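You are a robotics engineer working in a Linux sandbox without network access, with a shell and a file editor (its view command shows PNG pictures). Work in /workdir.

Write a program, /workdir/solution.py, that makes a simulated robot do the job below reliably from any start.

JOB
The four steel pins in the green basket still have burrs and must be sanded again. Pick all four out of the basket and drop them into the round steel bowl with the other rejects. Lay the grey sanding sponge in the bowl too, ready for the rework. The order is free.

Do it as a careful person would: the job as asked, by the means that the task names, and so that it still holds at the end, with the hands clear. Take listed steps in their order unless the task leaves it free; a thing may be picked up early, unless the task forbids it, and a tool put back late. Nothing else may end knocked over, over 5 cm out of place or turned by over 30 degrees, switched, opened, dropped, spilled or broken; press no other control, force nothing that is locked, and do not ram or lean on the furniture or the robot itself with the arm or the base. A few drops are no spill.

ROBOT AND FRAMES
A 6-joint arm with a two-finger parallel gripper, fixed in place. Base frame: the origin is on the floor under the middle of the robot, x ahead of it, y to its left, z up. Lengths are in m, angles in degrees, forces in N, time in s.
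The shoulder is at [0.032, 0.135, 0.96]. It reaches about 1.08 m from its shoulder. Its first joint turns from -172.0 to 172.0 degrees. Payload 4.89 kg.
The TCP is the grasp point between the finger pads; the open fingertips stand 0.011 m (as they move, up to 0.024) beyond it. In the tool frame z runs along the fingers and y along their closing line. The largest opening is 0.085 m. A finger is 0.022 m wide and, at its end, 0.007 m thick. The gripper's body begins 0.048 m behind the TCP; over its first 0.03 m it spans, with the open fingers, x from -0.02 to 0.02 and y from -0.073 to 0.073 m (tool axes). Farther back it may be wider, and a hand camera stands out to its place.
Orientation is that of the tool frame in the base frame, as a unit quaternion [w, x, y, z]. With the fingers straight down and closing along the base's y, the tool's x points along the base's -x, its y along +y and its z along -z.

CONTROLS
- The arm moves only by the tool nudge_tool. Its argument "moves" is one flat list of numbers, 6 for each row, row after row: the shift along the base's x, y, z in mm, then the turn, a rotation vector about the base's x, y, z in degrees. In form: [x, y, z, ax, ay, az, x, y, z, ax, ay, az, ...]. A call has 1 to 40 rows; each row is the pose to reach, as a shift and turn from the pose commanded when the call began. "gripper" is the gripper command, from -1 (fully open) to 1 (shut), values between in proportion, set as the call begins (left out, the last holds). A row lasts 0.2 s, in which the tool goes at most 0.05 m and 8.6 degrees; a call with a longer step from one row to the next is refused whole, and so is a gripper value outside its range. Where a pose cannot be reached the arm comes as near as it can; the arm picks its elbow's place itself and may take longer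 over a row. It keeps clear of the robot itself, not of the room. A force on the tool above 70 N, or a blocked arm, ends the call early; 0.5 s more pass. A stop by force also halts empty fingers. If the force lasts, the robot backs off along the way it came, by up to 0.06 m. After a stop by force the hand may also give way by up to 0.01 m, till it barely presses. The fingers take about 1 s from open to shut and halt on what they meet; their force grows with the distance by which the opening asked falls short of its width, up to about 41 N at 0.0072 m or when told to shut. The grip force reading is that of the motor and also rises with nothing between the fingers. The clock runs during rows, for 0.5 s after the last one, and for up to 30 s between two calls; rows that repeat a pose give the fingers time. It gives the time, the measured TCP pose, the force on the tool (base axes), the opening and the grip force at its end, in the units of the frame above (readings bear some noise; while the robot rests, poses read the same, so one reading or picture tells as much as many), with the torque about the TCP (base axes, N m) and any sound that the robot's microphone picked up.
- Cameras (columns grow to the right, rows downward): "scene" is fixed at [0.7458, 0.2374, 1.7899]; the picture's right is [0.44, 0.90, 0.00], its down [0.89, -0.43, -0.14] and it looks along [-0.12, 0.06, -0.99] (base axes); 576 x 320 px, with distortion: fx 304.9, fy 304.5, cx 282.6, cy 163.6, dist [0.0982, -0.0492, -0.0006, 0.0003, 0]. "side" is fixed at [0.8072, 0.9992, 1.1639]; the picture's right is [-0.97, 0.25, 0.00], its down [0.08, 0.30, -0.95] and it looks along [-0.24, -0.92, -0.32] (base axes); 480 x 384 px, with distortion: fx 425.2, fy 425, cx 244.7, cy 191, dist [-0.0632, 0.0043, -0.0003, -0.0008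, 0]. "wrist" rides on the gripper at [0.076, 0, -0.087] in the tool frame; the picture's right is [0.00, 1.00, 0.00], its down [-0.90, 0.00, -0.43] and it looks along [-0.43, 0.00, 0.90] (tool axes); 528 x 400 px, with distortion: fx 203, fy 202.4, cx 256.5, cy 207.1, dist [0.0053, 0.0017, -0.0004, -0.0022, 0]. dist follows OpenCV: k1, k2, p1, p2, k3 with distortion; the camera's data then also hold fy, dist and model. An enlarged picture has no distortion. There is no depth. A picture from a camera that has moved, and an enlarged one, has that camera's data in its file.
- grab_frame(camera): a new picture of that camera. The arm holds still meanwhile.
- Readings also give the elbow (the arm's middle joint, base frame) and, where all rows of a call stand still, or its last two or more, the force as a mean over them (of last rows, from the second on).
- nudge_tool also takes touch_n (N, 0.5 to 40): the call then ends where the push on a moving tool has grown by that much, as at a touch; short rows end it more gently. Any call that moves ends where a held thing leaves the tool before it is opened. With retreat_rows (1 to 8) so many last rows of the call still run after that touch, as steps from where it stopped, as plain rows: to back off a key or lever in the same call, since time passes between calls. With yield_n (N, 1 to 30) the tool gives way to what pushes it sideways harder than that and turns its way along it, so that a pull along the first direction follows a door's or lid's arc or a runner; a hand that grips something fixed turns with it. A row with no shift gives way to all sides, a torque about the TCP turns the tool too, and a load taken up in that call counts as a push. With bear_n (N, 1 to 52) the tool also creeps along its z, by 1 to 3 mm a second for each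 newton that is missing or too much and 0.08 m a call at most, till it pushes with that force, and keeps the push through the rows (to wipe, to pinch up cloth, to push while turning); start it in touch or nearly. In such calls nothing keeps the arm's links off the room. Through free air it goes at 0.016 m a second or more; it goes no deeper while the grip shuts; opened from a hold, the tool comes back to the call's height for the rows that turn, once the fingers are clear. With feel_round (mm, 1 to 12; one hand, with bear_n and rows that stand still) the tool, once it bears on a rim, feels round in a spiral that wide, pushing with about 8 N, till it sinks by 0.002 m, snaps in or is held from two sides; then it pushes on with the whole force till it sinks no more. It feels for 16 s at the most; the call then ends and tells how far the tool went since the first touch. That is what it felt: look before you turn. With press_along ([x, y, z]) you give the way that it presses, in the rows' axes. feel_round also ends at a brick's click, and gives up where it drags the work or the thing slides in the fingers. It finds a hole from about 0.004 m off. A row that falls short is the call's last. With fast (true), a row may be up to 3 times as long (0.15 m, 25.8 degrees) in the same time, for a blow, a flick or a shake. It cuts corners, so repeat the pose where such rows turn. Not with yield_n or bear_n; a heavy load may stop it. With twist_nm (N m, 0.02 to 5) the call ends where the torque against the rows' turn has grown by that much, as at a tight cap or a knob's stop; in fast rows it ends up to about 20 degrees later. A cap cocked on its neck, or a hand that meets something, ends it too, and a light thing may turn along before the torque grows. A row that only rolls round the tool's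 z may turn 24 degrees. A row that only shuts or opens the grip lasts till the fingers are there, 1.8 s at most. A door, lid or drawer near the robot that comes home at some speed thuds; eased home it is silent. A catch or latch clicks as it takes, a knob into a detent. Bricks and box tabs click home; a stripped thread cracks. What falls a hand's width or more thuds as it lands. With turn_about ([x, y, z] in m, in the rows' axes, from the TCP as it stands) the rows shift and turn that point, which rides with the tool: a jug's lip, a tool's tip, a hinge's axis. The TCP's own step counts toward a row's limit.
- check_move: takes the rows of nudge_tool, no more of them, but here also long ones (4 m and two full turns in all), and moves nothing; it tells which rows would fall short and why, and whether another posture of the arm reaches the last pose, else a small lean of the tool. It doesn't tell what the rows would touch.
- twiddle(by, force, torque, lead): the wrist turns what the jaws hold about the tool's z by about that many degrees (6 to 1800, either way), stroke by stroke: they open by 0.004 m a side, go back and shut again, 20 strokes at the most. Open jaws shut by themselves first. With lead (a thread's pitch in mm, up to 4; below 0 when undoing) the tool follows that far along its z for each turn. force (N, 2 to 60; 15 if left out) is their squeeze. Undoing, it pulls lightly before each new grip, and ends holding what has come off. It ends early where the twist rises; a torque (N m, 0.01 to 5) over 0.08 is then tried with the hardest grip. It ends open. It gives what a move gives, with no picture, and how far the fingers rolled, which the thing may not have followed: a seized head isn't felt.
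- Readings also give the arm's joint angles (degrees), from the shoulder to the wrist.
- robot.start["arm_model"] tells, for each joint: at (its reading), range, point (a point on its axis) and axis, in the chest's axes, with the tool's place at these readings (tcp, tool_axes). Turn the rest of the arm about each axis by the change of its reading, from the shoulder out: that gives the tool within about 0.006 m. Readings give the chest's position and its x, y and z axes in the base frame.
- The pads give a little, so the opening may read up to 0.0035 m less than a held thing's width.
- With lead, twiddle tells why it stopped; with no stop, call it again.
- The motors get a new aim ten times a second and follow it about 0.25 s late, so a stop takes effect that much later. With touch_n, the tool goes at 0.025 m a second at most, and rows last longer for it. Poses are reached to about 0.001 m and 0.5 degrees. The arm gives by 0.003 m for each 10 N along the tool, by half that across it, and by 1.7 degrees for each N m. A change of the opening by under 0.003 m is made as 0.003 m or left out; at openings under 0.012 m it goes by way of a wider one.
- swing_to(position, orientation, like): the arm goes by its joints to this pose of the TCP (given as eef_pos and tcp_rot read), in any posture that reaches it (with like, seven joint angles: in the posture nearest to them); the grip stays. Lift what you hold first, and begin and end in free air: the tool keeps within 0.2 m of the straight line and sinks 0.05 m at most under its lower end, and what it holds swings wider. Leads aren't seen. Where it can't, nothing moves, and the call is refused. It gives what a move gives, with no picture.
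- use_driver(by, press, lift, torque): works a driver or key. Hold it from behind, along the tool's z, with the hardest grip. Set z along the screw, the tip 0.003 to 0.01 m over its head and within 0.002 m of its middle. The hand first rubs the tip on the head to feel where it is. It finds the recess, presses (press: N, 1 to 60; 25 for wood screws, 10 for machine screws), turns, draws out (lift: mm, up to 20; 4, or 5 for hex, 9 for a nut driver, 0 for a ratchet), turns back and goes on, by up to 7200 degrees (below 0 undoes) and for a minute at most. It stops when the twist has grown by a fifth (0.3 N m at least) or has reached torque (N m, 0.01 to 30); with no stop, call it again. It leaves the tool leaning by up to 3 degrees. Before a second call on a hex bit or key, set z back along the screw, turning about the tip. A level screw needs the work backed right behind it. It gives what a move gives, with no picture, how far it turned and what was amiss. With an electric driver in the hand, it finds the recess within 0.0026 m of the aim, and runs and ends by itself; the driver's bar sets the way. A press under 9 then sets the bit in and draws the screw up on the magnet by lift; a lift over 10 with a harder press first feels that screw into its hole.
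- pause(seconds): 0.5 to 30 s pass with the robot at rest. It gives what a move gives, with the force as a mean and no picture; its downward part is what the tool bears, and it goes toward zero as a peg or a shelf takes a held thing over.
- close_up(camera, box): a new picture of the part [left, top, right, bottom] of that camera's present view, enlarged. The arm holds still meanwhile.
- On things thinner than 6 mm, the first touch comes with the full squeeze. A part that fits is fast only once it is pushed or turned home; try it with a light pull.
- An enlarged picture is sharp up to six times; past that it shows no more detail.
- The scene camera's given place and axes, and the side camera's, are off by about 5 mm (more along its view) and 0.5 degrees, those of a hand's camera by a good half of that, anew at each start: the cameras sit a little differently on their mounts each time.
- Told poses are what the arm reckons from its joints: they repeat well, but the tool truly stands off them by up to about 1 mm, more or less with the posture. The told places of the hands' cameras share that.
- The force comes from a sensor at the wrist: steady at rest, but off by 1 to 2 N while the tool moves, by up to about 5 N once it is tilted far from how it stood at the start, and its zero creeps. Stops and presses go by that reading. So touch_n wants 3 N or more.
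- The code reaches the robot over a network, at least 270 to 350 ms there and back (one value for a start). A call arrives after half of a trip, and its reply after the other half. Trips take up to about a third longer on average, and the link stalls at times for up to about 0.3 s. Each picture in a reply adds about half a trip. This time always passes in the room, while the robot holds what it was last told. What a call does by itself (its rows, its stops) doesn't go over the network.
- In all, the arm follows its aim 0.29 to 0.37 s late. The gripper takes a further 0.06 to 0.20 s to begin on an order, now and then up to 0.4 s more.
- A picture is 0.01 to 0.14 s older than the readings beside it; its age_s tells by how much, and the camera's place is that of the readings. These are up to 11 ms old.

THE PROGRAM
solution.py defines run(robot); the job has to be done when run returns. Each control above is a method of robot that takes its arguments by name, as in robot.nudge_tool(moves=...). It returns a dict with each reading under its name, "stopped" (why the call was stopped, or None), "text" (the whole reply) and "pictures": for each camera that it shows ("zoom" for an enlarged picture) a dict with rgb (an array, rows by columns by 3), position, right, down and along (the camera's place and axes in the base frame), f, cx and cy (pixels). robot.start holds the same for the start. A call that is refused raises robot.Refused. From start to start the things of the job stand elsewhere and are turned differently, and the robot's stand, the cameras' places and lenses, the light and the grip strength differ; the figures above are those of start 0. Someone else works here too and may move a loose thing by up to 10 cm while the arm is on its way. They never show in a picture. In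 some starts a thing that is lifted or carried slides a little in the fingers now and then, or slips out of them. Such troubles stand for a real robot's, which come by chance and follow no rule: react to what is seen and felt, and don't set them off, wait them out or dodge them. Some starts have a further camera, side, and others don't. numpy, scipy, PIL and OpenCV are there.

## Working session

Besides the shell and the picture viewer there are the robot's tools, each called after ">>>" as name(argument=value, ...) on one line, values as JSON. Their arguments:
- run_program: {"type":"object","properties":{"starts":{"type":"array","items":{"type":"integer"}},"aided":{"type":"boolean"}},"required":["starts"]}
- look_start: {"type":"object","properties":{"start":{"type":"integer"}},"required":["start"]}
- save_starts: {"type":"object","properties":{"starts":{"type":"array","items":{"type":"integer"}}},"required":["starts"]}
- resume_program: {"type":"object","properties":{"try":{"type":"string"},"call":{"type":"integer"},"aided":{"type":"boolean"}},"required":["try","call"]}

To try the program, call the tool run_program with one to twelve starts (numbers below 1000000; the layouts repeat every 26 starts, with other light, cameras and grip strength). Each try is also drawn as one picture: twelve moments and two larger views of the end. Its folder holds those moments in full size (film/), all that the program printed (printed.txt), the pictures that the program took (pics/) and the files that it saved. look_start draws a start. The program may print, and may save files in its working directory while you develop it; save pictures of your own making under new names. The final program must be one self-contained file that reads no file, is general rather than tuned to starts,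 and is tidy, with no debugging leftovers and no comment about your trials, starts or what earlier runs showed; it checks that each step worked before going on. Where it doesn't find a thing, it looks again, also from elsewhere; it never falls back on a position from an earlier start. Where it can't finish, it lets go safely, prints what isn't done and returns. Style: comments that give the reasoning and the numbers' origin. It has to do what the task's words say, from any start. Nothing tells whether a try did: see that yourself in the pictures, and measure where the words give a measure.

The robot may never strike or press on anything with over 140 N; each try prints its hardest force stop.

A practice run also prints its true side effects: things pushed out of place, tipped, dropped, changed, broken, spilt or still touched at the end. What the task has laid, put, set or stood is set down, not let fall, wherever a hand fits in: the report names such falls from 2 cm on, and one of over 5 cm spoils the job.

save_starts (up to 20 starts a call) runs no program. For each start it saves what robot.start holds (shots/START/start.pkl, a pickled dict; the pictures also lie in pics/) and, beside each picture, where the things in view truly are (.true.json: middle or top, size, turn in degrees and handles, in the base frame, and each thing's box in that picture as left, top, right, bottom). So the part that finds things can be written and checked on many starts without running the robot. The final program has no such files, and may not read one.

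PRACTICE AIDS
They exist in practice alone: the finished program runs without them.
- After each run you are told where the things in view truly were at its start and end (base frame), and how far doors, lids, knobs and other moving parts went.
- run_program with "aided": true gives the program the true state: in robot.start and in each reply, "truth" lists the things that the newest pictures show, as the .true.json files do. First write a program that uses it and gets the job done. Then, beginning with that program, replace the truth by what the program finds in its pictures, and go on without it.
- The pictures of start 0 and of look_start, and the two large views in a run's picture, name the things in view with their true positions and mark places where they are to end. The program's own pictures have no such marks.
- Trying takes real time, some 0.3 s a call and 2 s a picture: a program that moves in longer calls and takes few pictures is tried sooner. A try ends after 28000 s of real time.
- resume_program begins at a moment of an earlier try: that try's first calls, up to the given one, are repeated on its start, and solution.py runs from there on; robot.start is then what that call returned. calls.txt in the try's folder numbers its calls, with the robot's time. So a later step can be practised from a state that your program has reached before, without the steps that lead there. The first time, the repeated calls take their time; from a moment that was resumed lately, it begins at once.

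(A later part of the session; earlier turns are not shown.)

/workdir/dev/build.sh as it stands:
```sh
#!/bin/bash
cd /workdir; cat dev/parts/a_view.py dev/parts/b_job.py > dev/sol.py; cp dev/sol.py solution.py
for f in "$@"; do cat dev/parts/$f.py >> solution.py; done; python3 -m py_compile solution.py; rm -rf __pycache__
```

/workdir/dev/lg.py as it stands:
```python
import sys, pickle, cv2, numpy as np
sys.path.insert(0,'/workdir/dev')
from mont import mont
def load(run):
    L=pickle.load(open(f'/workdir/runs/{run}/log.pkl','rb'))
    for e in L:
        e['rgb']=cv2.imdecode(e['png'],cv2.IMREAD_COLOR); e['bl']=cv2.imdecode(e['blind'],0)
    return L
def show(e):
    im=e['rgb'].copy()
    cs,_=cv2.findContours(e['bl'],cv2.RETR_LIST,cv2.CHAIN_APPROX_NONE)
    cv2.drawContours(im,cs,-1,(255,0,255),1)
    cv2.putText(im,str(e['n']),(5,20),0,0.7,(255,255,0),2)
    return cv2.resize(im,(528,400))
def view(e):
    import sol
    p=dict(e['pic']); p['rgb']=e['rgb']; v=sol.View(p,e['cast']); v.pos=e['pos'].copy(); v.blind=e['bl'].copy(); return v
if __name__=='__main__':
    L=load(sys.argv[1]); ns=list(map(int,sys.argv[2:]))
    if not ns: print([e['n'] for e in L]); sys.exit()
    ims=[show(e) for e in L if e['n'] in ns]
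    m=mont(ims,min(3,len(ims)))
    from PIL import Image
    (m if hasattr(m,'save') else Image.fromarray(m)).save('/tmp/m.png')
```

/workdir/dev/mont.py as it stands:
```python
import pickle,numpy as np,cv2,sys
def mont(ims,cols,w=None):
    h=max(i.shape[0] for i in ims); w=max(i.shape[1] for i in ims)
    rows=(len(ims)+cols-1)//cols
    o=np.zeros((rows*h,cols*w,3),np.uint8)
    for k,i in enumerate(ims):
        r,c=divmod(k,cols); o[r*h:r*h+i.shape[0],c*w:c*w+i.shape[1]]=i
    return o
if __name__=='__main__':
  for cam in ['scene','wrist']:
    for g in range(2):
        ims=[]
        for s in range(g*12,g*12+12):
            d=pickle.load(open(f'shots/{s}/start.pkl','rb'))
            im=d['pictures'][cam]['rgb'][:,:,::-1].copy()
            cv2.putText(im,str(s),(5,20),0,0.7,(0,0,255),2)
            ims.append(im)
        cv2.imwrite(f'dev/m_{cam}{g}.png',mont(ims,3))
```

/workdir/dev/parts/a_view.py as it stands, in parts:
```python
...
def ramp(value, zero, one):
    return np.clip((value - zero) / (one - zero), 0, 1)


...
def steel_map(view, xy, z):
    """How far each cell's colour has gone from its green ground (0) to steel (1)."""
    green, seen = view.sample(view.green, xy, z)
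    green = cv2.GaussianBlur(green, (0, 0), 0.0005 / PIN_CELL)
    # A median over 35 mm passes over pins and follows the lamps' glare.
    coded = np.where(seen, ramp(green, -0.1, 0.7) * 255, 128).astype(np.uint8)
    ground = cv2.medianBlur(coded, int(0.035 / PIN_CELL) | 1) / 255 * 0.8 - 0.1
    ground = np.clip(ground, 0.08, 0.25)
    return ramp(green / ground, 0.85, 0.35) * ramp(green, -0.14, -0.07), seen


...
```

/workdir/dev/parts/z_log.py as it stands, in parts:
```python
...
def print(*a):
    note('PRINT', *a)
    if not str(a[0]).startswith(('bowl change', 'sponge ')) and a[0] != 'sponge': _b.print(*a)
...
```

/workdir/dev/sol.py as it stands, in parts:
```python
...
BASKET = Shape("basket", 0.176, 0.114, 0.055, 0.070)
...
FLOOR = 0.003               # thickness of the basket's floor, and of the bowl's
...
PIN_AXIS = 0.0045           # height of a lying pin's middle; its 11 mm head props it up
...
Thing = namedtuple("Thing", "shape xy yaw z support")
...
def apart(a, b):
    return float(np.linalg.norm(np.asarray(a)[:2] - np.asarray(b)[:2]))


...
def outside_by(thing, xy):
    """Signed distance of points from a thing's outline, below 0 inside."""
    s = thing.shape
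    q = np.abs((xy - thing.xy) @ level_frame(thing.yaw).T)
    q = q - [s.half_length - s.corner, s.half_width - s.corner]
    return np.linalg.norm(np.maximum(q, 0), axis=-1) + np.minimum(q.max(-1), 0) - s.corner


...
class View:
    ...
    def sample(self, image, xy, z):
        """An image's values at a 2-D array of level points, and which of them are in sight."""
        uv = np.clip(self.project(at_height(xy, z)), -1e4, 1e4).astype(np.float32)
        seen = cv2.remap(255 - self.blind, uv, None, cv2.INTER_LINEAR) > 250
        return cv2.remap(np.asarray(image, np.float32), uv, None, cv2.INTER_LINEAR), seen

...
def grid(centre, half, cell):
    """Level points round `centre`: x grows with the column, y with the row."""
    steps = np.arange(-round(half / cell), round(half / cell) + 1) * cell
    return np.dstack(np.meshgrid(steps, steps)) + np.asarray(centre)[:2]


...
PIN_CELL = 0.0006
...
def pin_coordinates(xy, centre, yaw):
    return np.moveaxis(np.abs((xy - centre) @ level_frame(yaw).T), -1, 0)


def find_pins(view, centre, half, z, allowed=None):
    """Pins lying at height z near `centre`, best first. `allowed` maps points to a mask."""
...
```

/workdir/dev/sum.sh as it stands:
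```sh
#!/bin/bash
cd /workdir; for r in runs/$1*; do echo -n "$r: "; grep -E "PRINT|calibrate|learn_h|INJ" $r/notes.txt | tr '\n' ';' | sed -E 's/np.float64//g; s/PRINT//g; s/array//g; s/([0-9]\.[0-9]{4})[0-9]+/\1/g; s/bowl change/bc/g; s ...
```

>>> run_program(starts=[18,19,20,21,22,23,24,25,26,27,28,31])

```text
start 18: the program ran to its end; ended at 280 s after 178 calls; force stops 0; side effects: none; picture: runs/010_start18/film.png
truly, at the start (base frame, m): finished pin middle [0.71, 0.554, 0.787], turned 53.0 degrees; steel bowl middle [0.76, 0.279, 0.809], turned -45.0 degrees; finished pin middle [0.71, 0.586, 0.787], turned -104.0 degrees; finished pin middle [0.668, 0.612, 0.787], turned 30.0 degrees; finished pin middle [0.683, 0.637, 0.787], turned -47.0 degrees; sanding sponge middle [0.938, 0.129, 0.793]
truly, at the end (base frame, m): finished pin middle [0.752, 0.275, 0.793], turned 17.0 degrees; steel bowl middle [0.76, 0.279, 0.809], turned -45.0 degrees; finished pin middle [0.757, 0.267, 0.792], turned -156.0 degrees; finished pin middle [0.751, 0.296, 0.788], turned -26.0 degrees; finished pin middle [0.749, 0.289, 0.792], turned 15.0 degrees; sanding sponge middle [0.761, 0.28, 0.814]; rough pin middle [0.842, 0.312, 0.784], turned -111.0 degrees; rough pin middle [0.878, 0.255, 0.784], turned 107.0 degrees; rough pin middle [0.894, 0.248, 0.788], turned -108.0 degrees
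truly, parts that move: on-off key slides from 0 (shut) to 2 (open) mm: -0 at the start, -0 to -0 on the way, -0 at the end
done: the pins and the sponge are in the bowl

start 19: the program ran to its end; ended at 284 s after 166 calls; force stops 0; side effects: none; picture: runs/010_start19/film.png
truly, at the start (base frame, m): finished pin middle [0.674, 0.519, 0.787], turned 53.0 degrees; steel bowl middle [0.725, 0.244, 0.809], turned -45.0 degrees; finished pin middle [0.674, 0.55, 0.787], turned -104.0 degrees; finished pin middle [0.633, 0.576, 0.787], turned 30.0 degrees; finished pin middle [0.648, 0.601, 0.787], turned -47.0 degrees; sanding sponge middle [0.903, 0.094, 0.793]; on-off key middle [0.297, 0.677, 0.817], slid to -0.0 (shut 0.0, open 0.002)
truly, at the end (base frame, m): finished pin middle [0.722, 0.251, 0.794], turned 9.0 degrees; steel bowl middle [0.725, 0.244, 0.809], turned -45.0 degrees; finished pin middle [0.71, 0.258, 0.788], turned -174.0 degrees; finished pin middle [0.726, 0.23, 0.794], turned 36.0 degrees; finished pin middle [0.73, 0.244, 0.795], turned 20.0 degrees; sanding sponge middle [0.726, 0.243, 0.813]; rough pin middle [0.806, 0.276, 0.784], turned -111.0 degrees; rough pin middle [0.843, 0.22, 0.784], turned 107.0 degrees; rough pin middle [0.859, 0.212, 0.788], turned -108.0 degrees; rough pin middle [0.868, 0.206, 0.784], turned -101.0 degrees; rough pin middle [0.865, 0.249, 0.784], turned 36.0 degrees; rough pin middle [0.859, 0.276, 0.784], turned 81.0 degrees; rough pin middle [0.87, 0.228, 0.784], turned 13.0 degrees; rough pin middle [0.874, 0.261, 0.793], turned 75.0 degrees; rough pin middle [0.882, 0.233, 0.795], turned -120.0 degrees; rough pin middle [0.877, 0.246, 0.784], turned 45.0 degrees
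truly, parts that move: on-off key slides from 0 (shut) to 2 (open) mm: -0 at the start, -0 to -0 on the way, -0 at the end
done: the pins and the sponge are in the bowl

start 20: the program ran to its end; ended at 267 s after 166 calls; force stops 0; side effects: none; picture: runs/010_start20/film.png
truly, at the start (base frame, m): finished pin middle [0.639, 0.554, 0.787], turned 53.0 degrees; steel bowl middle [0.689, 0.279, 0.809], turned -45.0 degrees; finished pin middle [0.639, 0.586, 0.787], turned -104.0 degrees; finished pin middle [0.598, 0.612, 0.787], turned 30.0 degrees; finished pin middle [0.612, 0.637, 0.787], turned -47.0 degrees; sanding sponge middle [0.868, 0.129, 0.793]; on-off key middle [0.262, 0.712, 0.817], slid to -0.0 (shut 0.0, open 0.002); tare key middle [0.231, 0.733, 0.817], slid to -0.0 (shut 0.0, open 0.002); parts scale middle [0.251, 0.798, 0.802], turned -35.0 degrees
truly, at the end (base frame, m): finished pin middle [0.674, 0.274, 0.792], turned 17.0 degrees; steel bowl middle [0.689, 0.279, 0.809], turned -45.0 degrees; finished pin middle [0.683, 0.268, 0.791], turned -156.0 degrees; finished pin middle [0.666, 0.298, 0.788], turned 12.0 degrees; finished pin middle [0.671, 0.289, 0.788], turned -154.0 degrees; sanding sponge middle [0.689, 0.28, 0.814]; rough pin middle [0.771, 0.312, 0.784], turned -111.0 degrees; rough pin middle [0.808, 0.255, 0.784], turned 107.0 degrees; rough pin middle [0.823, 0.248, 0.788], turned -108.0 degrees; rough pin middle [0.833, 0.241, 0.784], turned -101.0 degrees; rough pin middle [0.83, 0.285, 0.784], turned 36.0 degrees; rough pin middle [0.834, 0.264, 0.784], turned 13.0 degrees; rough pin middle [0.823, 0.311, 0.784], turned 81.0 degrees; rough pin middle [0.839, 0.296, 0.793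], turned 75.0 degrees; rough pin middle [0.847, 0.269, 0.795], turned -120.0 degrees; rough pin middle [0.841, 0.282, 0.784], turned 45.0 degrees
truly, parts that move: on-off key slides from 0 (shut) to 2 (open) mm: -0 at the start, -0 to -0 on the way, -0 at the end; tare key slides from 0 (shut) to 2 (open) mm: -0 at the start, -0 to -0 on the way, -0 at the end
done: the pins and the sponge are in the bowl

start 21: the program ran to its end; ended at 283 s after 166 calls; force stops 0; side effects: none; picture: runs/010_start21/film.png
truly, at the start (base frame, m): finished pin middle [0.639, 0.484, 0.787], turned 53.0 degrees; steel bowl middle [0.689, 0.209, 0.809], turned -45.0 degrees; finished pin middle [0.639, 0.515, 0.787], turned -104.0 degrees; finished pin middle [0.597, 0.541, 0.787], turned 30.0 degrees; finished pin middle [0.612, 0.566, 0.787], turned -47.0 degrees; sanding sponge middle [0.868, 0.059, 0.793]
truly, at the end (base frame, m): finished pin middle [0.684, 0.209, 0.794], turned 9.0 degrees; steel bowl middle [0.689, 0.209, 0.809], turned -45.0 degrees; finished pin middle [0.689, 0.203, 0.795], turned -167.0 degrees; finished pin middle [0.684, 0.227, 0.793], turned -5.0 degrees; finished pin middle [0.687, 0.219, 0.793], turned -1.0 degrees; sanding sponge middle [0.69, 0.209, 0.814]; rough pin middle [0.771, 0.241, 0.784], turned -111.0 degrees; rough pin middle [0.808, 0.185, 0.784], turned 107.0 degrees; rough pin middle [0.823, 0.177, 0.788], turned -108.0 degrees; rough pin middle [0.823, 0.241, 0.784], turned 81.0 degrees; rough pin middle [0.83, 0.214, 0.784], turned 36.0 degrees; rough pin middle [0.833, 0.171, 0.784], turned -101.0 degrees; rough pin middle [0.834, 0.193, 0.784], turned 13.0 degrees; rough pin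 middle [0.839, 0.226, 0.793], turned 75.0 degrees; rough pin middle [0.846, 0.198, 0.795], turned -120.0 degrees; rough pin middle [0.841, 0.211, 0.784], turned 45.0 degrees
truly, parts that move: on-off key slides from 0 (shut) to 2 (open) mm: -0 at the start, -0 to -0 on the way, -0 at the end
done: the pins and the sponge are in the bowl

start 22: the program ran to its end; ended at 287 s after 187 calls; force stops 0; side effects: none; picture: runs/010_start22/film.png
truly, at the start (base frame, m): finished pin middle [0.71, 0.554, 0.787], turned 53.0 degrees; steel bowl middle [0.76, 0.279, 0.809], turned -45.0 degrees; finished pin middle [0.71, 0.586, 0.787], turned -104.0 degrees; finished pin middle [0.668, 0.612, 0.787], turned 30.0 degrees; finished pin middle [0.683, 0.637, 0.787], turned -47.0 degrees; sanding sponge middle [0.938, 0.129, 0.793]; rejected pin middle [0.748, 0.271, 0.788], turned -37.0 degrees; rejected pin middle [0.761, 0.278, 0.788], turned 140.0 degrees
truly, at the end (base frame, m): finished pin middle [0.764, 0.284, 0.794], turned 14.0 degrees; steel bowl middle [0.76, 0.279, 0.809], turned -45.0 degrees; finished pin middle [0.758, 0.292, 0.794], turned -167.0 degrees; finished pin middle [0.763, 0.253, 0.788], turned 72.0 degrees; finished pin middle [0.762, 0.267, 0.795], turned 35.0 degrees; sanding sponge middle [0.761, 0.279, 0.813]; rough pin middle [0.842, 0.312, 0.784], turned -111.0 degrees; rough pin middle [0.878, 0.255, 0.784], turned 107.0 degrees; rough pin middle [0.894, 0.248, 0.788], turned -108.0 degrees
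truly, parts that move: on-off key slides from 0 (shut) to 2 (open) mm: -0 at the start, -0 to -0 on the way, -0 at the end; tare key slides from 0 (shut) to 2 (open) mm: -0 at the start, -0 to -0 on the way, -0 at the end
pin: the pin is no longer where it was seen
done: the pins and the sponge are in the bowl

start 23: the program ran to its end; ended at 272 s after 168 calls; force stops 0; side effects: none; picture: runs/010_start23/film.png
truly, at the start (base frame, m): finished pin middle [0.674, 0.519, 0.787], turned 53.0 degrees; steel bowl middle [0.725, 0.244, 0.809], turned -45.0 degrees; finished pin middle [0.674, 0.55, 0.787], turned -104.0 degrees; finished pin middle [0.633, 0.576, 0.787], turned 30.0 degrees; finished pin middle [0.648, 0.601, 0.787], turned -47.0 degrees; sanding sponge middle [0.903, 0.094, 0.793]; on-off key middle [0.297, 0.677, 0.817], slid to -0.0 (shut 0.0, open 0.002); tare key middle [0.267, 0.698, 0.817], slid to -0.0 (shut 0.0, open 0.002); parts scale middle [0.286, 0.763, 0.802], turned -35.0 degrees
truly, at the end (base frame, m): finished pin middle [0.727, 0.241, 0.795], turned 29.0 degrees; steel bowl middle [0.725, 0.244, 0.809], turned -45.0 degrees; finished pin middle [0.728, 0.232, 0.795], turned -150.0 degrees; finished pin middle [0.723, 0.262, 0.788], turned -1.0 degrees; finished pin middle [0.718, 0.275, 0.788], turned -6.0 degrees; sanding sponge middle [0.725, 0.244, 0.814]; rejected pin middle [0.711, 0.234, 0.788], turned -35.0 degrees; rejected pin middle [0.725, 0.242, 0.788], turned 139.0 degrees; rough pin middle [0.806, 0.276, 0.784], turned -111.0 degrees; rough pin middle [0.843, 0.22, 0.784], turned 107.0 degrees; rough pin middle [0.859, 0.212, 0.788], turned -108.0 degrees; rough pin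 middle [0.868, 0.206, 0.784], turned -101.0 degrees; rough pin middle [0.865, 0.249, 0.784], turned 36.0 degrees; rough pin middle [0.859, 0.276, 0.784], turned 81.0 degrees; rough pin middle [0.87, 0.228, 0.784], turned 13.0 degrees; rough pin middle [0.874, 0.261, 0.793], turned 75.0 degrees
truly, parts that move: on-off key slides from 0 (shut) to 2 (open) mm: -0 at the start, -0 to -0 on the way, -0 at the end; tare key slides from 0 (shut) to 2 (open) mm: -0 at the start, -0 to -0 on the way, -0 at the end
done: the pins and the sponge are in the bowl

start 24: the program ran to its end; ended at 281 s after 177 calls; force stops 0; side effects: none; picture: runs/010_start24/film.png
truly, at the start (base frame, m): finished pin middle [0.71, 0.554, 0.787], turned 53.0 degrees; steel bowl middle [0.76, 0.28, 0.809], turned -45.0 degrees; finished pin middle [0.709, 0.586, 0.787], turned -104.0 degrees; finished pin middle [0.668, 0.612, 0.787], turned 30.0 degrees; finished pin middle [0.683, 0.637, 0.787], turned -47.0 degrees; sanding sponge middle [0.938, 0.13, 0.793]; rejected pin middle [0.761, 0.278, 0.788], turned 140.0 degrees; rejected pin middle [0.77, 0.289, 0.788], turned -51.0 degrees
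truly, at the end (base frame, m): finished pin middle [0.755, 0.255, 0.792], turned 48.0 degrees; steel bowl middle [0.76, 0.28, 0.809], turned -45.0 degrees; finished pin middle [0.759, 0.279, 0.795], turned -162.0 degrees; finished pin middle [0.754, 0.293, 0.792], turned 2.0 degrees; finished pin middle [0.76, 0.251, 0.788], turned 63.0 degrees; sanding sponge middle [0.76, 0.28, 0.813]; rough pin middle [0.842, 0.312, 0.784], turned -111.0 degrees; rough pin middle [0.878, 0.256, 0.784], turned 107.0 degrees; rough pin middle [0.894, 0.248, 0.788], turned -108.0 degrees
truly, parts that move: on-off key slides from 0 (shut) to 2 (open) mm: -0 at the start, -0 to -0 on the way, -0 at the end; tare key slides from 0 (shut) to 2 (open) mm: -0 at the start, -0 to -0 on the way, -0 at the end
done: the pins and the sponge are in the bowl

start 25: the program ran to its end; ended at 273 s after 168 calls; force stops 0; side effects: none; picture: runs/010_start25/film.png
truly, at the start (base frame, m): finished pin middle [0.674, 0.519, 0.787], turned 53.0 degrees; steel bowl middle [0.725, 0.244, 0.809], turned -45.0 degrees; finished pin middle [0.674, 0.55, 0.787], turned -104.0 degrees; finished pin middle [0.633, 0.576, 0.787], turned 30.0 degrees; finished pin middle [0.648, 0.601, 0.787], turned -47.0 degrees; sanding sponge middle [0.903, 0.094, 0.793]; on-off key middle [0.297, 0.677, 0.817], slid to -0.0 (shut 0.0, open 0.002); tare key middle [0.267, 0.698, 0.817], slid to -0.0 (shut 0.0, open 0.002)
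truly, at the end (base frame, m): finished pin middle [0.727, 0.247, 0.794], turned 14.0 degrees; steel bowl middle [0.725, 0.244, 0.809], turned -45.0 degrees; finished pin middle [0.72, 0.254, 0.794], turned -164.0 degrees; finished pin middle [0.737, 0.213, 0.788], turned 38.0 degrees; finished pin middle [0.727, 0.232, 0.795], turned 34.0 degrees; sanding sponge middle [0.725, 0.244, 0.813]; rough pin middle [0.843, 0.22, 0.784], turned 107.0 degrees; rough pin middle [0.859, 0.212, 0.788], turned -108.0 degrees; rough pin middle [0.868, 0.206, 0.784], turned -101.0 degrees; rough pin middle [0.865, 0.249, 0.784], turned 36.0 degrees; rough pin middle [0.859, 0.276, 0.784], turned 81.0 degrees; rough pin middle [0.87, 0.228, 0.784], turned 13.0 degrees; rough pin middle [0.874, 0.261, 0.793], turned 75.0 degrees; rough pin middle [0.882, 0.233, 0.795], turned -120.0 degrees; rough pin middle [0.877, 0.246, 0.784], turned 45.0 degrees; rough pin middle [0.884, 0.22, 0.787], turned 65.0 degrees
truly, parts that move: on-off key slides from 0 (shut) to 2 (open) mm: -0 at the start, -0 to -0 on the way, -0 at the end; tare key slides from 0 (shut) to 2 (open) mm: -0 at the start, -0 to -0 on the way, -0 at the end
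done: the pins and the sponge are in the bowl

start 26: the program ran to its end; ended at 275 s after 167 calls; force stops 0; side effects: none; picture: runs/010_start26/film.png
truly, at the start (base frame, m): finished pin middle [0.674, 0.448, 0.787], turned 53.0 degrees; steel bowl middle [0.725, 0.174, 0.809], turned -45.0 degrees; finished pin middle [0.674, 0.48, 0.787], turned -104.0 degrees; finished pin middle [0.633, 0.506, 0.787], turned 30.0 degrees; finished pin middle [0.648, 0.531, 0.787], turned -47.0 degrees; sanding sponge middle [0.903, 0.024, 0.793]
truly, at the end (base frame, m): finished pin middle [0.721, 0.179, 0.794], turned 4.0 degrees; steel bowl middle [0.725, 0.174, 0.809], turned -45.0 degrees; finished pin middle [0.708, 0.185, 0.788], turned -172.0 degrees; finished pin middle [0.723, 0.146, 0.788], turned 57.0 degrees; finished pin middle [0.725, 0.157, 0.794], turned 44.0 degrees; sanding sponge middle [0.726, 0.174, 0.813]; rejected pin middle [0.725, 0.171, 0.788], turned 139.0 degrees; rough pin middle [0.806, 0.206, 0.784], turned -111.0 degrees; rough pin middle [0.843, 0.15, 0.784], turned 107.0 degrees; rough pin middle [0.859, 0.142, 0.788], turned -108.0 degrees; rough pin middle [0.858, 0.206, 0.784], turned 81.0 degrees; rough pin middle [0.865, 0.179, 0.784], turned 36.0 degrees; rough pin middle [0.87, 0.158, 0.784], turned 13.0 degrees; rough pin middle [0.868, 0.135, 0.784], turned -101.0 degrees; rough pin middle [0.874, 0.191, 0.793], turned 75.0 degrees; rough pin middle [0.882, 0.163, 0.795], turned -120.0 degrees
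done: the pins and the sponge are in the bowl

start 27: the program ran to its end; ended at 286 s after 166 calls; force stops 0; side effects: none; picture: runs/010_start27/film.png
truly, at the start (base frame, m): finished pin middle [0.639, 0.554, 0.787], turned 53.0 degrees; steel bowl middle [0.689, 0.279, 0.809], turned -45.0 degrees; finished pin middle [0.639, 0.586, 0.787], turned -104.0 degrees; finished pin middle [0.598, 0.612, 0.787], turned 30.0 degrees; finished pin middle [0.612, 0.637, 0.787], turned -47.0 degrees; sanding sponge middle [0.868, 0.129, 0.793]; on-off key middle [0.262, 0.712, 0.817], slid to -0.0 (shut 0.0, open 0.002); tare key middle [0.231, 0.733, 0.817], slid to -0.0 (shut 0.0, open 0.002); parts scale middle [0.251, 0.798, 0.802], turned -35.0 degrees
truly, at the end (base frame, m): finished pin middle [0.685, 0.285, 0.794], turned 5.0 degrees; steel bowl middle [0.689, 0.279, 0.809], turned -45.0 degrees; finished pin middle [0.683, 0.293, 0.791], turned -169.0 degrees; finished pin middle [0.689, 0.255, 0.788], turned 61.0 degrees; finished pin middle [0.69, 0.276, 0.795], turned -165.0 degrees; sanding sponge middle [0.69, 0.28, 0.814]; rough pin middle [0.771, 0.312, 0.784], turned -111.0 degrees; rough pin middle [0.808, 0.255, 0.784], turned 107.0 degrees; rough pin middle [0.823, 0.248, 0.788], turned -108.0 degrees; rough pin middle [0.833, 0.241, 0.784], turned -101.0 degrees; rough pin middle [0.83, 0.285, 0.784], turned 36.0 degrees; rough pin middle [0.834, 0.264, 0.784], turned 13.0 degrees; rough pin middle [0.823, 0.311, 0.784], turned 81.0 degrees; rough pin middle [0.839, 0.296, 0.793], turned 75.0 degrees; rough pin middle [0.847, 0.269, 0.795], turned -120.0 degrees; rough pin middle [0.841, 0.282, 0.784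], turned 45.0 degrees
truly, parts that move: on-off key slides from 0 (shut) to 2 (open) mm: -0 at the start, -0 to -0 on the way, -0 at the end; tare key slides from 0 (shut) to 2 (open) mm: -0 at the start, -0 to -0 on the way, -0 at the end
done: the pins and the sponge are in the bowl

start 28: the program ran to its end; ended at 284 s after 167 calls; force stops 0; side effects: none; picture: runs/010_start28/film.png
truly, at the start (base frame, m): finished pin middle [0.639, 0.484, 0.787], turned 53.0 degrees; steel bowl middle [0.689, 0.209, 0.809], turned -45.0 degrees; finished pin middle [0.639, 0.515, 0.787], turned -104.0 degrees; finished pin middle [0.597, 0.541, 0.787], turned 30.0 degrees; finished pin middle [0.612, 0.566, 0.787], turned -47.0 degrees; sanding sponge middle [0.868, 0.059, 0.793]; rejected pin middle [0.677, 0.201, 0.788], turned -37.0 degrees; rejected pin middle [0.691, 0.208, 0.788], turned 140.0 degrees; rejected pin middle [0.699, 0.219, 0.788], turned -51.0 degrees
truly, at the end (base frame, m): finished pin middle [0.687, 0.187, 0.791], turned 12.0 degrees; steel bowl middle [0.689, 0.209, 0.809], turned -45.0 degrees; finished pin middle [0.689, 0.209, 0.795], turned -170.0 degrees; finished pin middle [0.699, 0.177, 0.788], turned 35.0 degrees; finished pin middle [0.69, 0.18, 0.788], turned 31.0 degrees; sanding sponge middle [0.689, 0.209, 0.814]; rough pin middle [0.771, 0.241, 0.784], turned -111.0 degrees; rough pin middle [0.808, 0.185, 0.784], turned 107.0 degrees; rough pin middle [0.823, 0.177, 0.788], turned -108.0 degrees; rough pin middle [0.823, 0.241, 0.784], turned 81.0 degrees; rough pin middle [0.83, 0.214, 0.784], turned 36.0 degrees; rough pin middle [0.833, 0.171, 0.784], turned -101.0 degrees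; rough pin middle [0.834, 0.193, 0.784], turned 13.0 degrees; rough pin middle [0.839, 0.226, 0.793], turned 75.0 degrees; rough pin middle [0.846, 0.198, 0.795], turned -120.0 degrees; rough pin middle [0.841, 0.211, 0.784], turned 45.0 degrees
done: the pins and the sponge are in the bowl

start 31: the program ran to its end; ended at 272 s after 166 calls; force stops 0; side effects: none; picture: runs/010_start31/film.png
truly, at the start (base frame, m): finished pin middle [0.674, 0.448, 0.787], turned 53.0 degrees; steel bowl middle [0.725, 0.173, 0.809], turned -45.0 degrees; finished pin middle [0.674, 0.48, 0.787], turned -104.0 degrees; finished pin middle [0.633, 0.506, 0.787], turned 30.0 degrees; finished pin middle [0.648, 0.531, 0.787], turned -47.0 degrees; sanding sponge middle [0.903, 0.023, 0.793]; green basket middle [0.655, 0.493, 0.817], turned -51.0 degrees; rejected pin middle [0.713, 0.165, 0.788], turned -37.0 degrees; rejected pin middle [0.735, 0.183, 0.788], turned -51.0 degrees; rejected pin middle [0.726, 0.172, 0.788], turned 140.0 degrees
truly, at the end (base frame, m): finished pin middle [0.725, 0.161, 0.795], turned 28.0 degrees; steel bowl middle [0.725, 0.173, 0.809], turned -45.0 degrees; finished pin middle [0.721, 0.177, 0.794], turned -171.0 degrees; finished pin middle [0.726, 0.145, 0.788], turned 61.0 degrees; finished pin middle [0.722, 0.151, 0.792], turned 32.0 degrees; sanding sponge middle [0.724, 0.173, 0.814]; rejected pin middle [0.712, 0.165, 0.788], turned -36.0 degrees; rough pin middle [0.806, 0.206, 0.784], turned -111.0 degrees; rough pin middle [0.843, 0.149, 0.784], turned 107.0 degrees; rough pin middle [0.859, 0.141, 0.788], turned -108.0 degrees; rough pin middle [0.859, 0.205, 0.784], turned 81.0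 degrees; rough pin middle [0.865, 0.178, 0.784], turned 36.0 degrees; rough pin middle [0.87, 0.158, 0.784], turned 13.0 degrees; rough pin middle [0.868, 0.135, 0.784], turned -101.0 degrees; rough pin middle [0.874, 0.19, 0.793], turned 75.0 degrees; rough pin middle [0.882, 0.163, 0.795], turned -120.0 degrees
done: the pins and the sponge are in the bowl
```

```bash
cd /workdir; dev/sum.sh 010; grep -n -B12 -A12 "no longer" runs/010_start22/notes.txt | cut -c1-220
```

```text
runs/010_start18:  calibrate (([ 0.0011, -0.0015, 0. ]), (0.7815), ([0.7605, 0.2793])); learn_height ((-0.0008), (0.7807)); bc 170; bc 632; bc 609; bc 1104; sponge 0.0007 -0.0088 1.0; OK;
runs/010_start19:  calibrate (([ 0.0001, -0.0008, 0. ]), (0.7773), ([0.7247, 0.244 ])); learn_height ((0.0025), (0.7799)); bc 447; bc 511; bc 478; bc 357; sponge 0.0008 -0.0098 1.0; OK;
runs/010_start20:  calibrate (([-0.001 , -0.0027, 0. ]), (0.7835), ([0.6889, 0.28 ])); learn_height ((-0.0029), (0.7806)); bc 197; bc 241; bc 251; bc 1320; sponge 0.0007 -0.0089 0.9916; OK;
runs/010_start21:  calibrate (([0.0016, 0.0021, 0. ]), (0.7822), ([0.6898, 0.2088])); learn_height ((-0.0012), (0.7810)); bc 507; bc 209; bc 263; bc 220; sponge 0.0003 -0.0094 1.0; OK;
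runs/010_start22:  calibrate (([-0. , 0.0016, 0. ]), (0.7790), ([0.7603, 0.2792])); learn_height ((0.0019), (0.7810)); bc 290; bc 804; bc 552; bc 154; pin: the pin is no longer where it was seen; sponge 0.0011 -0.0097 1.0; OK;
runs/010_start23:  calibrate (([ 0.0003, -0.0013, 0. ]), (0.7772), ([0.725 , 0.2438])); learn_height ((0.0034), (0.7807)); bc 152; bc 634; bc 311; bc 425; sponge 0.0004 -0.0094 1.0; OK;
runs/010_start24:  calibrate (([-0.0004, -0.0017, 0. ]), (0.7778), ([0.7597, 0.2799])); learn_height ((0.0033), (0.7812)); bc 161; bc 678; bc 517; bc 670; sponge 0.0008 -0.0096 1.0; OK;
runs/010_start25:  calibrate (([-0.0008, -0.0011, 0. ]), (0.7847), ([0.7253, 0.2444])); learn_height ((-0.0039), (0.7807)); bc 424; bc 486; bc 541; bc 385; sponge 0.0008 -0.0098 1.0; OK;
runs/010_start26:  calibrate (([-0.0008, 0.0006, 0. ]), (0.7802), ([0.725 , 0.1735])); learn_height ((0.0005), (0.7807)); bc 331; bc 373; bc 751; bc 468; sponge 0.0011 -0.0097 1.0; OK;
runs/010_start27:  calibrate (([-0.0011, -0.0013, 0. ]), (0.7795), ([0.6902, 0.279 ])); learn_height ((0.0018), (0.7814)); bc 492; bc 609; bc 550; bc 240; sponge 0.0006 -0.0092 1.0; OK;
runs/010_start28:  calibrate (([-0.0024, -0.002 , 0. ]), (0.7853), ([0.6896, 0.2088])); learn_height ((-0.0042), (0.7810)); bc 447; bc 335; bc 560; bc 465; sponge 5.3601e-05 -0.0094 1.0; OK;
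runs/010_start31:  calibrate (([ 0.0033, -0.0012, 0. ]), (0.7781), ([0.7239, 0.1735])); learn_height ((0.0025), (0.7806)); bc 481; bc 399; bc 667; bc 833; sponge 0.0003 -0.0091 1.0; OK;
101-143 216.0 1 {'gripper': 0.5529411764705883} [0.7602, 0.2792, 0.8284] [-0.3, -0.5, -0.5] 0.0187 0.0  []
102-144 218.1 6 {} [0.7603, 0.2787, 0.8991] [-0.3, 0.0, -1.0] 0.0187 0.1  []
103-145 219.9 4 {} [0.7603, 0.2788, 0.8989] [-0.6, 0.0, -0.9] 0.0187 0.0  []
104-PRINT bowl change 154
105-150 225.9 18 {} [0.6379, 0.6209, 1.0523] [-0.6, -0.4, -0.9] 0.0187 0.0  []
106-   find ('basket', (array([0.6927, 0.6002]), 40, np.float64(0.849), np.float64(0.87)))
107-   find_pins [0.7387 0.5422]-141/0.58 [0.7104 0.519 ]-141/0.47 [0.7668 0.5651]-141/0.45 n=3
108-   best_grasp False
109-   best_grasp False
110-   best_grasp False
111-154 231.9 16 {} [0.7554, 0.5556, 0.9063] [-1.0, -0.1, -0.8] 0.0187 0.0  []
112-   find_pins  n=0
113:PRINT pin: the pin is no longer where it was seen
114-159 237.7 16 {} [0.6386, 0.6213, 1.0525] [-0.3, -0.2, -1.9] 0.0187 0.1  []
115-   find ('basket', (array([0.6923, 0.6004]), 40, np.float64(0.8482), np.float64(0.87)))
116-   find_pins [0.743  0.5458]-141/0.39 [0.7078 0.517 ]-141/0.32 [0.7704 0.5683]-140/0.32 n=3
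117-164 244.6 19 {} [0.9724, 0.1405, 0.9303] [-1.0, 0.8, -0.6] 0.0187 0.0  []
118-   find ('sponge', (array([0.9385, 0.1292]), 73, np.float64(0.8044), np.float64(0.96)))
119-   best_grasp (0.003, 0.0, array([0.9382, 0.1294, 0.8082]), 73, array([ 0., -0.]), 0.085)
120-169 250.0 13 {} [0.9388, 0.1298, 0.8992] [0.1, 0.2, -0.5] 0.0187 0.1  []
121-170 251.9 1 {'gripper': -1.0} [0.9388, 0.1298, 0.8992] [0.2, 0.2, -0.4] 0.0846 0.1  []
122-   find ('sponge', (array([0.9376, 0.126 ]), 73, np.float64(0.8043), np.float64(0.95)))
123-172 257.8 22 {'touch_n': 5} [0.9387, 0.1297, 0.8084] [-0.3, -0.4, -0.2] 0.0846 0.0  []
124-173 259.5 1 {'gripper': -0.22352941176470575} [0.939, 0.1296, 0.8104] [-1.4, -0.6, 2.8] 0.0538 4.6  []
125-174 261.9 7 {} [0.9381, 0.1294, 0.897] [-0.8, 0.3, -1.2] 0.053 3.2  []
```

```bash
cd /workdir; python3 dev/lg.py 010_start22 151 152 156 161 52 53
```

```text
(no output)
```

View /tmp/m.png

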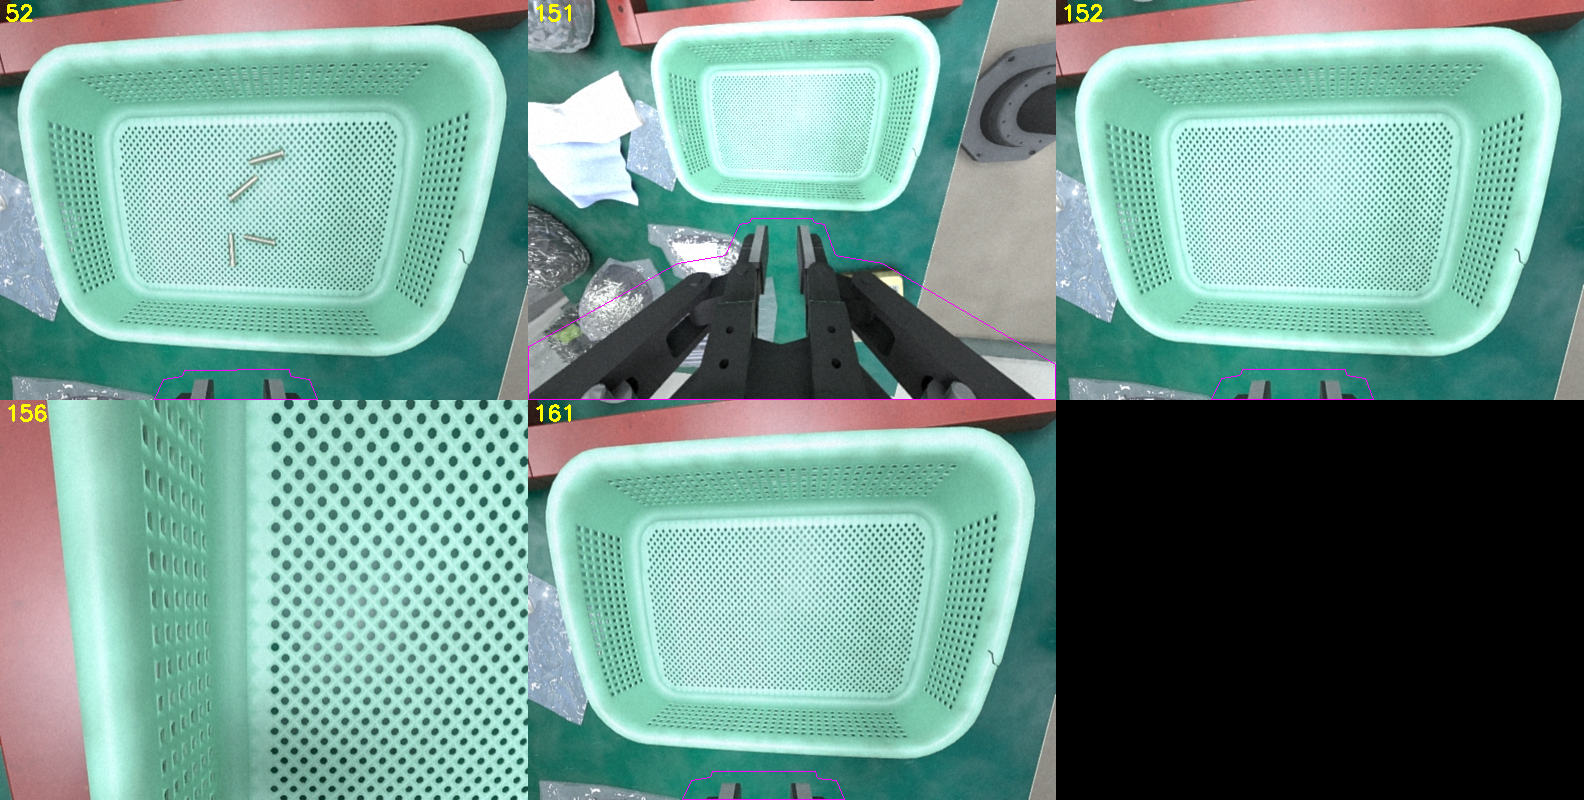

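```bash
cd /workdir; cat > dev/t6.py <<'EOF'
import sys,re,glob,os; sys.path.insert(0,'/workdir/dev')
from lg import *; import sol; from sol import *
OFF=np.array([(-51,275),(-51,307),(-92,333),(-77,358)])/1000
def cases(pats):
    for pat in pats:
      for r in sorted(glob.glob('/workdir/runs/'+pat)):
        run=os.path.basename(r); t=open(r+'/notes.txt').read()
        m=re.search(r'calibrate.*float64\(([\d.]+)\), array\(\[([\d. ]+),([\d. ]+)\]',t)
        bowl=np.array([float(m[2]),float(m[3])]); b0=float(m[1])
        L=load(run); first=int(re.search(r'\n(\d+) [^\n]*\n   learn_h',t)[1])
        basket=Thing(BASKET,bowl+(-0.0685,0.3205),39.5,0.85,1)
        for e in L:
            if e['pic'].get('dist') is None or not np.any(e['pic']['dist']):
                v=view(e); bench=b0 if e['n']<first else 0.7807
                c=v.pos+v.axes[2]*(v.pos[2]-bench)/-v.axes[2][2]
                if outside_by(basket,c[:2])<0 and apart(v.pos,basket.xy)<0.15 and v.pos[2]<1.16 and (e['n']>45): yield run,e,v,bench,basket,bowl+OFF,c
if __name__=='__main__':
  T=[];F=[]
  for run,e,v,bench,basket,true,c in cases(['009*','010*']):
    z=bench+FLOOR+PIN_AXIS
    for p in find_pins(v,basket.xy,0.17,z,lambda xy: outside_by(basket,xy)<-0.02):
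        xy=grid(p.xy,0.03,PIN_CELL); al,ac=pin_coordinates(xy,p.xy,p.yaw)
        rgb,seen=v.sample(v.rgb,xy,z)
        core=(al<0.0145)&(ac<0.002)&seen; body=(al<0.0145)&(ac<0.0035)&seen; ar=(al<0.022)&(ac<0.009)&((al>0.018)|(ac>0.005))&seen
        d=np.linalg.norm(true-p.xy,axis=1).min()
        row=(p.score,rgb[core][:,1].mean(),rgb[ar][:,1].mean(),rgb[core][:,1].mean()/rgb[ar][:,1].mean(),rgb[body][:,1].mean()/rgb[ar][:,1].mean(),(rgb[core][:,1]>225).mean(),d*1000)
        (T if d<0.006 else F).append(row)
        if d>=0.006: print(run,e['n'],np.round(row,2))
  T=np.array(T); print(len(T)); print(np.percentile(T,[0,1,10,50,90,99,100],axis=0).round(2))
EOF
python3 dev/t6.py
```

```text
009_start16 53 [  0.32 229.96 198.43   1.16   1.11   0.87  27.94]
009_start17 53 [  0.3  183.08 176.76   1.04   1.     0.    45.31]
010_start21 76 [5.0000e-01 1.6278e+02 1.7239e+02 9.4000e-01 9.4000e-01 1.1000e-01
 8.1000e+00]
010_start22 57 [  0.49 244.34 214.95   1.14   1.1    0.98  28.21]
010_start22 57 [  0.38 245.44 217.5    1.13   1.09   1.    48.76]
010_start22 57 [  0.37 224.12 218.23   1.03   1.02   0.78  85.09]
010_start22 57 [  0.36 219.68 216.     1.02   1.     0.68  78.8 ]
010_start22 57 [  0.35 216.45 206.34   1.05   1.06   0.67  61.67]
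010_start22 82 [  0.33 208.8  201.58   1.04   1.03   0.6   30.03]
010_start22 82 [  0.32 219.15 210.04   1.04   1.05   0.7   50.67]
010_start22 82 [  0.32 200.93 196.98   1.02   1.01   0.47  35.41]
010_start22 82 [  0.31 206.09 203.22   1.01   1.01   0.59  28.91]
010_start22 131 [  0.31 202.51 193.68   1.05   1.04   0.5   27.14]
010_start26 53 [  0.32 243.9  211.31   1.15   1.11   0.97  28.2 ]
010_start26 53 [  0.3  234.54 209.88   1.12   1.09   0.9   77.64]
010_start26 99 [  0.33 231.18 212.91   1.09   1.05   0.97  67.7 ]
010_start26 99 [  0.32 231.29 212.     1.09   1.05   0.95  49.33]
010_start27 53 [  0.3  168.58 172.74   0.98   0.99   0.    36.74]
132
[[8.0000e-01 1.4832e+02 1.4030e+02 8.7000e-01 8.2000e-01 0.0000e+00
  1.6000e-01]
 [8.0000e-01 1.5355e+02 1.4917e+02 8.9000e-01 8.2000e-01 0.0000e+00
  1.9000e-01]
 [8.3000e-01 1.6346e+02 1.5658e+02 9.2000e-01 8.5000e-01 2.0000e-02
  5.1000e-01]
 [8.9000e-01 1.7557e+02 1.7220e+02 1.0000e+00 9.2000e-01 2.1000e-01
  9.0000e-01]
 [9.2000e-01 1.8972e+02 1.8804e+02 1.1400e+00 1.0000e+00 2.9000e-01
  1.9400e+00]
 [9.4000e-01 2.0006e+02 1.9938e+02 1.1900e+00 1.0300e+00 4.2000e-01
  2.4000e+00]
 [9.5000e-01 2.0354e+02 2.0615e+02 1.2200e+00 1.0400e+00 4.5000e-01
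  2.4400e+00]]
```

```bash
cd /workdir; python3 - <<'EOF'
p='dev/t6.py'; s=open(p).read()
s=s.replace("c=v.pos+v.axes[2]*(v.pos[2]-bench)/-v.axes[2][2]","P=e['pic']; ray=np.array([(264-P['cx'])/P['f'],(200-P['cy'])/P['f'],1])@v.axes; c=v.pos+ray*(v.pos[2]-bench)/-ray[2]")
s=s.replace("if __name__","np.set_printoptions(suppress=True,linewidth=200)\nif __name__")
s=s.replace("(rgb[core][:,1]>225).mean(),d*1000)","(rgb[core][:,1]>225).mean(),d*1000,v.pos[2])")
s=s.replace("if d>=0.006: print","if d>=0.006 and p.score>0.36: print")
s=s.replace("T=np.array(T); print(len(T)); print(np.percentile(T,[0,1,10,50,90,99,100],axis=0).round(2))","T=np.array(T)\n  for S in (T[T[:,-1]>1.1],T[T[:,-1]<1.1]): print(len(S)); print(np.percentile(S,[0,1,10,50,90,99,100],axis=0).round(2))")
open(p,'w').write(s)
EOF
python3 dev/t6.py
```

```text
010_start21 72 [  0.43 253.5  235.61   1.08   1.05   1.    73.37   1.14]
010_start21 72 [  0.4  252.74 236.44   1.07   1.05   0.99  40.09   1.14]
010_start21 76 [  0.5  162.78 172.39   0.94   0.94   0.11   8.1    0.99]
010_start22 52 [  0.41 244.46 219.56   1.11   1.09   0.98  31.79   1.14]
010_start22 57 [  0.49 244.34 214.95   1.14   1.1    0.98  28.21   0.99]
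010_start22 57 [  0.38 245.44 217.5    1.13   1.09   1.    48.76   0.99]
010_start22 57 [  0.37 224.12 218.23   1.03   1.02   0.78  85.09   0.99]
010_start22 77 [  0.39 244.77 221.92   1.1    1.08   0.98  31.96   1.14]
010_start22 102 [  0.39 243.29 220.87   1.1    1.08   0.98  31.36   1.14]
010_start22 126 [  0.39 244.65 219.39   1.12   1.09   0.98  34.62   1.14]
010_start22 152 [  0.58 253.3  233.43   1.09   1.07   1.    31.68   1.14]
010_start22 152 [  0.47 253.19 232.27   1.09   1.07   1.    56.95   1.14]
010_start22 152 [  0.46 252.51 229.99   1.1    1.07   1.    35.35   1.14]
010_start22 161 [  0.39 246.66 224.39   1.1    1.07   0.99  35.09   1.14]
010_start23 76 [  0.44 156.15 173.29   0.9    0.9    0.04   6.77   1.  ]
010_start23 95 [  0.36 252.45 225.64   1.12   1.09   0.99  69.91   1.14]
010_start26 95 [  0.46 252.91 240.42   1.05   1.03   0.99  47.38   1.14]
010_start26 95 [  0.37 251.1  237.78   1.06   1.02   0.96  72.5    1.14]
010_start26 142 [  0.38 252.97 237.06   1.07   1.04   0.99  47.79   1.14]
160
[[  0.67 152.28 158.82   0.86   0.82   0.     0.14   1.13]
 [  0.67 158.62 159.37   0.87   0.83   0.     0.19   1.13]
 [  0.75 167.25 174.18   0.9    0.84   0.     0.52   1.14]
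 [  0.83 183.92 196.48   0.95   0.88   0.     1.14   1.14]
 [  0.89 201.71 215.33   0.99   0.91   0.23   2.04   1.14]
 [  0.93 214.2  222.49   1.03   0.93   0.41   2.44   1.15]
 [  0.94 215.15 225.09   1.04   0.94   0.43   2.6    1.15]]
142
[[  0.8  148.32 140.3    0.87   0.82   0.     0.16   0.98]
 [  0.8  153.72 149.53   0.89   0.82   0.     0.19   0.98]
 [  0.83 163.69 156.63   0.92   0.86   0.01   0.51   0.99]
 [  0.88 176.1  173.29   1.     0.91   0.21   0.94   0.99]
 [  0.92 190.27 189.58   1.14   1.     0.29   1.88   1.  ]
 [  0.94 202.96 203.38   1.19   1.03   0.44   2.39   1.  ]
 [  0.95 214.89 215.77   1.22   1.04   0.45   2.44   1.  ]]
```

```bash
cd /workdir; python3 - <<'EOF'
p='dev/parts/a_view.py'; s=open(p).read()
a="""    return ramp(green / ground, 0.85, 0.35) * ramp(green, -0.14, -0.07), seen
"""
b="""    # Glare that nears the camera's limit of 255 has no colour either; a pin's is too thin for that.
    glare = cv2.GaussianBlur(view.sample(view.rgb[..., 1], xy, z)[0], (0, 0), 0.0015 / PIN_CELL)
    return ramp(green / ground, 0.85, 0.35) * ramp(green, -0.14, -0.07) * ramp(glare, 243, 225), seen
"""
assert a in s; open(p,'w').write(s.replace(a,b))
EOF
dev/build.sh z_log; sed -i 's/p.score>0.36/p.score>0.3/' dev/t6.py; python3 dev/t6.py
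```

```text
009_start16 99 [  0.32 197.92 197.91   1.     1.     0.2   74.91   0.99]
009_start16 99 [  0.3  191.87 195.3    0.98   1.     0.08  26.86   0.99]
009_start16 99 [  0.3  188.13 188.27   1.     1.     0.    45.05   0.99]
009_start17 53 [  0.3  183.08 176.76   1.04   1.     0.    45.31   0.99]
009_start17 99 [  0.34 226.87 227.41   1.     1.     0.73  62.08   0.99]
009_start17 99 [  0.34 226.97 227.6    1.     1.     0.72  75.93   0.99]
009_start17 99 [  0.3  219.31 223.49   0.98   1.     0.67  21.9    0.99]
010_start20 53 [  0.3  215.9  207.23   1.04   1.04   0.66  80.94   1.  ]
010_start21 76 [  0.5  162.78 172.39   0.94   0.94   0.11   8.1    0.99]
010_start22 57 [  0.37 220.83 216.68   1.02   1.01   0.75  87.2    0.99]
010_start22 57 [  0.36 219.68 216.     1.02   1.     0.68  78.8    0.99]
010_start22 57 [  0.35 216.44 206.34   1.05   1.06   0.67  61.67   0.99]
010_start22 82 [  0.33 208.8  201.58   1.04   1.03   0.6   30.03   0.99]
010_start22 82 [  0.32 219.7  211.26   1.04   1.04   0.72  50.24   0.99]
010_start22 82 [  0.32 200.93 196.98   1.02   1.01   0.47  35.41   0.99]
010_start22 82 [  0.31 206.09 203.22   1.01   1.01   0.59  28.91   0.99]
010_start22 106 [  0.33 208.03 204.61   1.02   1.01   0.51  48.29   1.  ]
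010_start22 106 [  0.32 211.42 211.13   1.     1.01   0.48  88.01   1.  ]
010_start22 106 [  0.32 204.28 203.97   1.     1.     0.53  74.77   1.  ]
010_start22 106 [  0.32 199.78 203.08   0.98   0.99   0.43  26.85   1.  ]
010_start22 106 [  0.3  195.24 195.79   1.     1.     0.22  42.8    1.  ]
010_start22 131 [  0.31 202.51 193.68   1.05   1.04   0.5   27.14   0.99]
010_start23 76 [  0.44 156.15 173.29   0.9    0.9    0.04   6.77   1.  ]
010_start26 99 [  0.33 213.6  209.96   1.02   1.01   0.55  74.48   0.99]
010_start27 53 [  0.3  168.58 172.74   0.98   0.99   0.    36.74   0.99]
160
[[  0.67 152.28 158.82   0.86   0.82   0.     0.14   1.13]
 [  0.67 158.62 159.37   0.87   0.83   0.     0.19   1.13]
 [  0.75 167.25 174.18   0.9    0.84   0.     0.52   1.14]
 [  0.83 183.92 196.48   0.95   0.88   0.     1.14   1.14]
 [  0.89 201.71 215.33   0.99   0.91   0.23   2.04   1.14]
 [  0.93 214.2  222.49   1.03   0.93   0.41   2.44   1.15]
 [  0.94 215.15 225.09   1.04   0.94   0.43   2.6    1.15]]
142
[[  0.8  148.32 140.3    0.87   0.82   0.     0.16   0.98]
 [  0.8  153.72 149.53   0.89   0.82   0.     0.19   0.98]
 [  0.83 163.69 156.63   0.92   0.86   0.01   0.51   0.99]
 [  0.88 176.1  173.29   1.     0.91   0.21   0.94   0.99]
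 [  0.92 190.27 189.58   1.14   1.     0.29   1.88   1.  ]
 [  0.94 202.96 203.38   1.19   1.03   0.44   2.39   1.  ]
 [  0.95 214.89 215.77   1.22   1.04   0.45   2.44   1.  ]]
```

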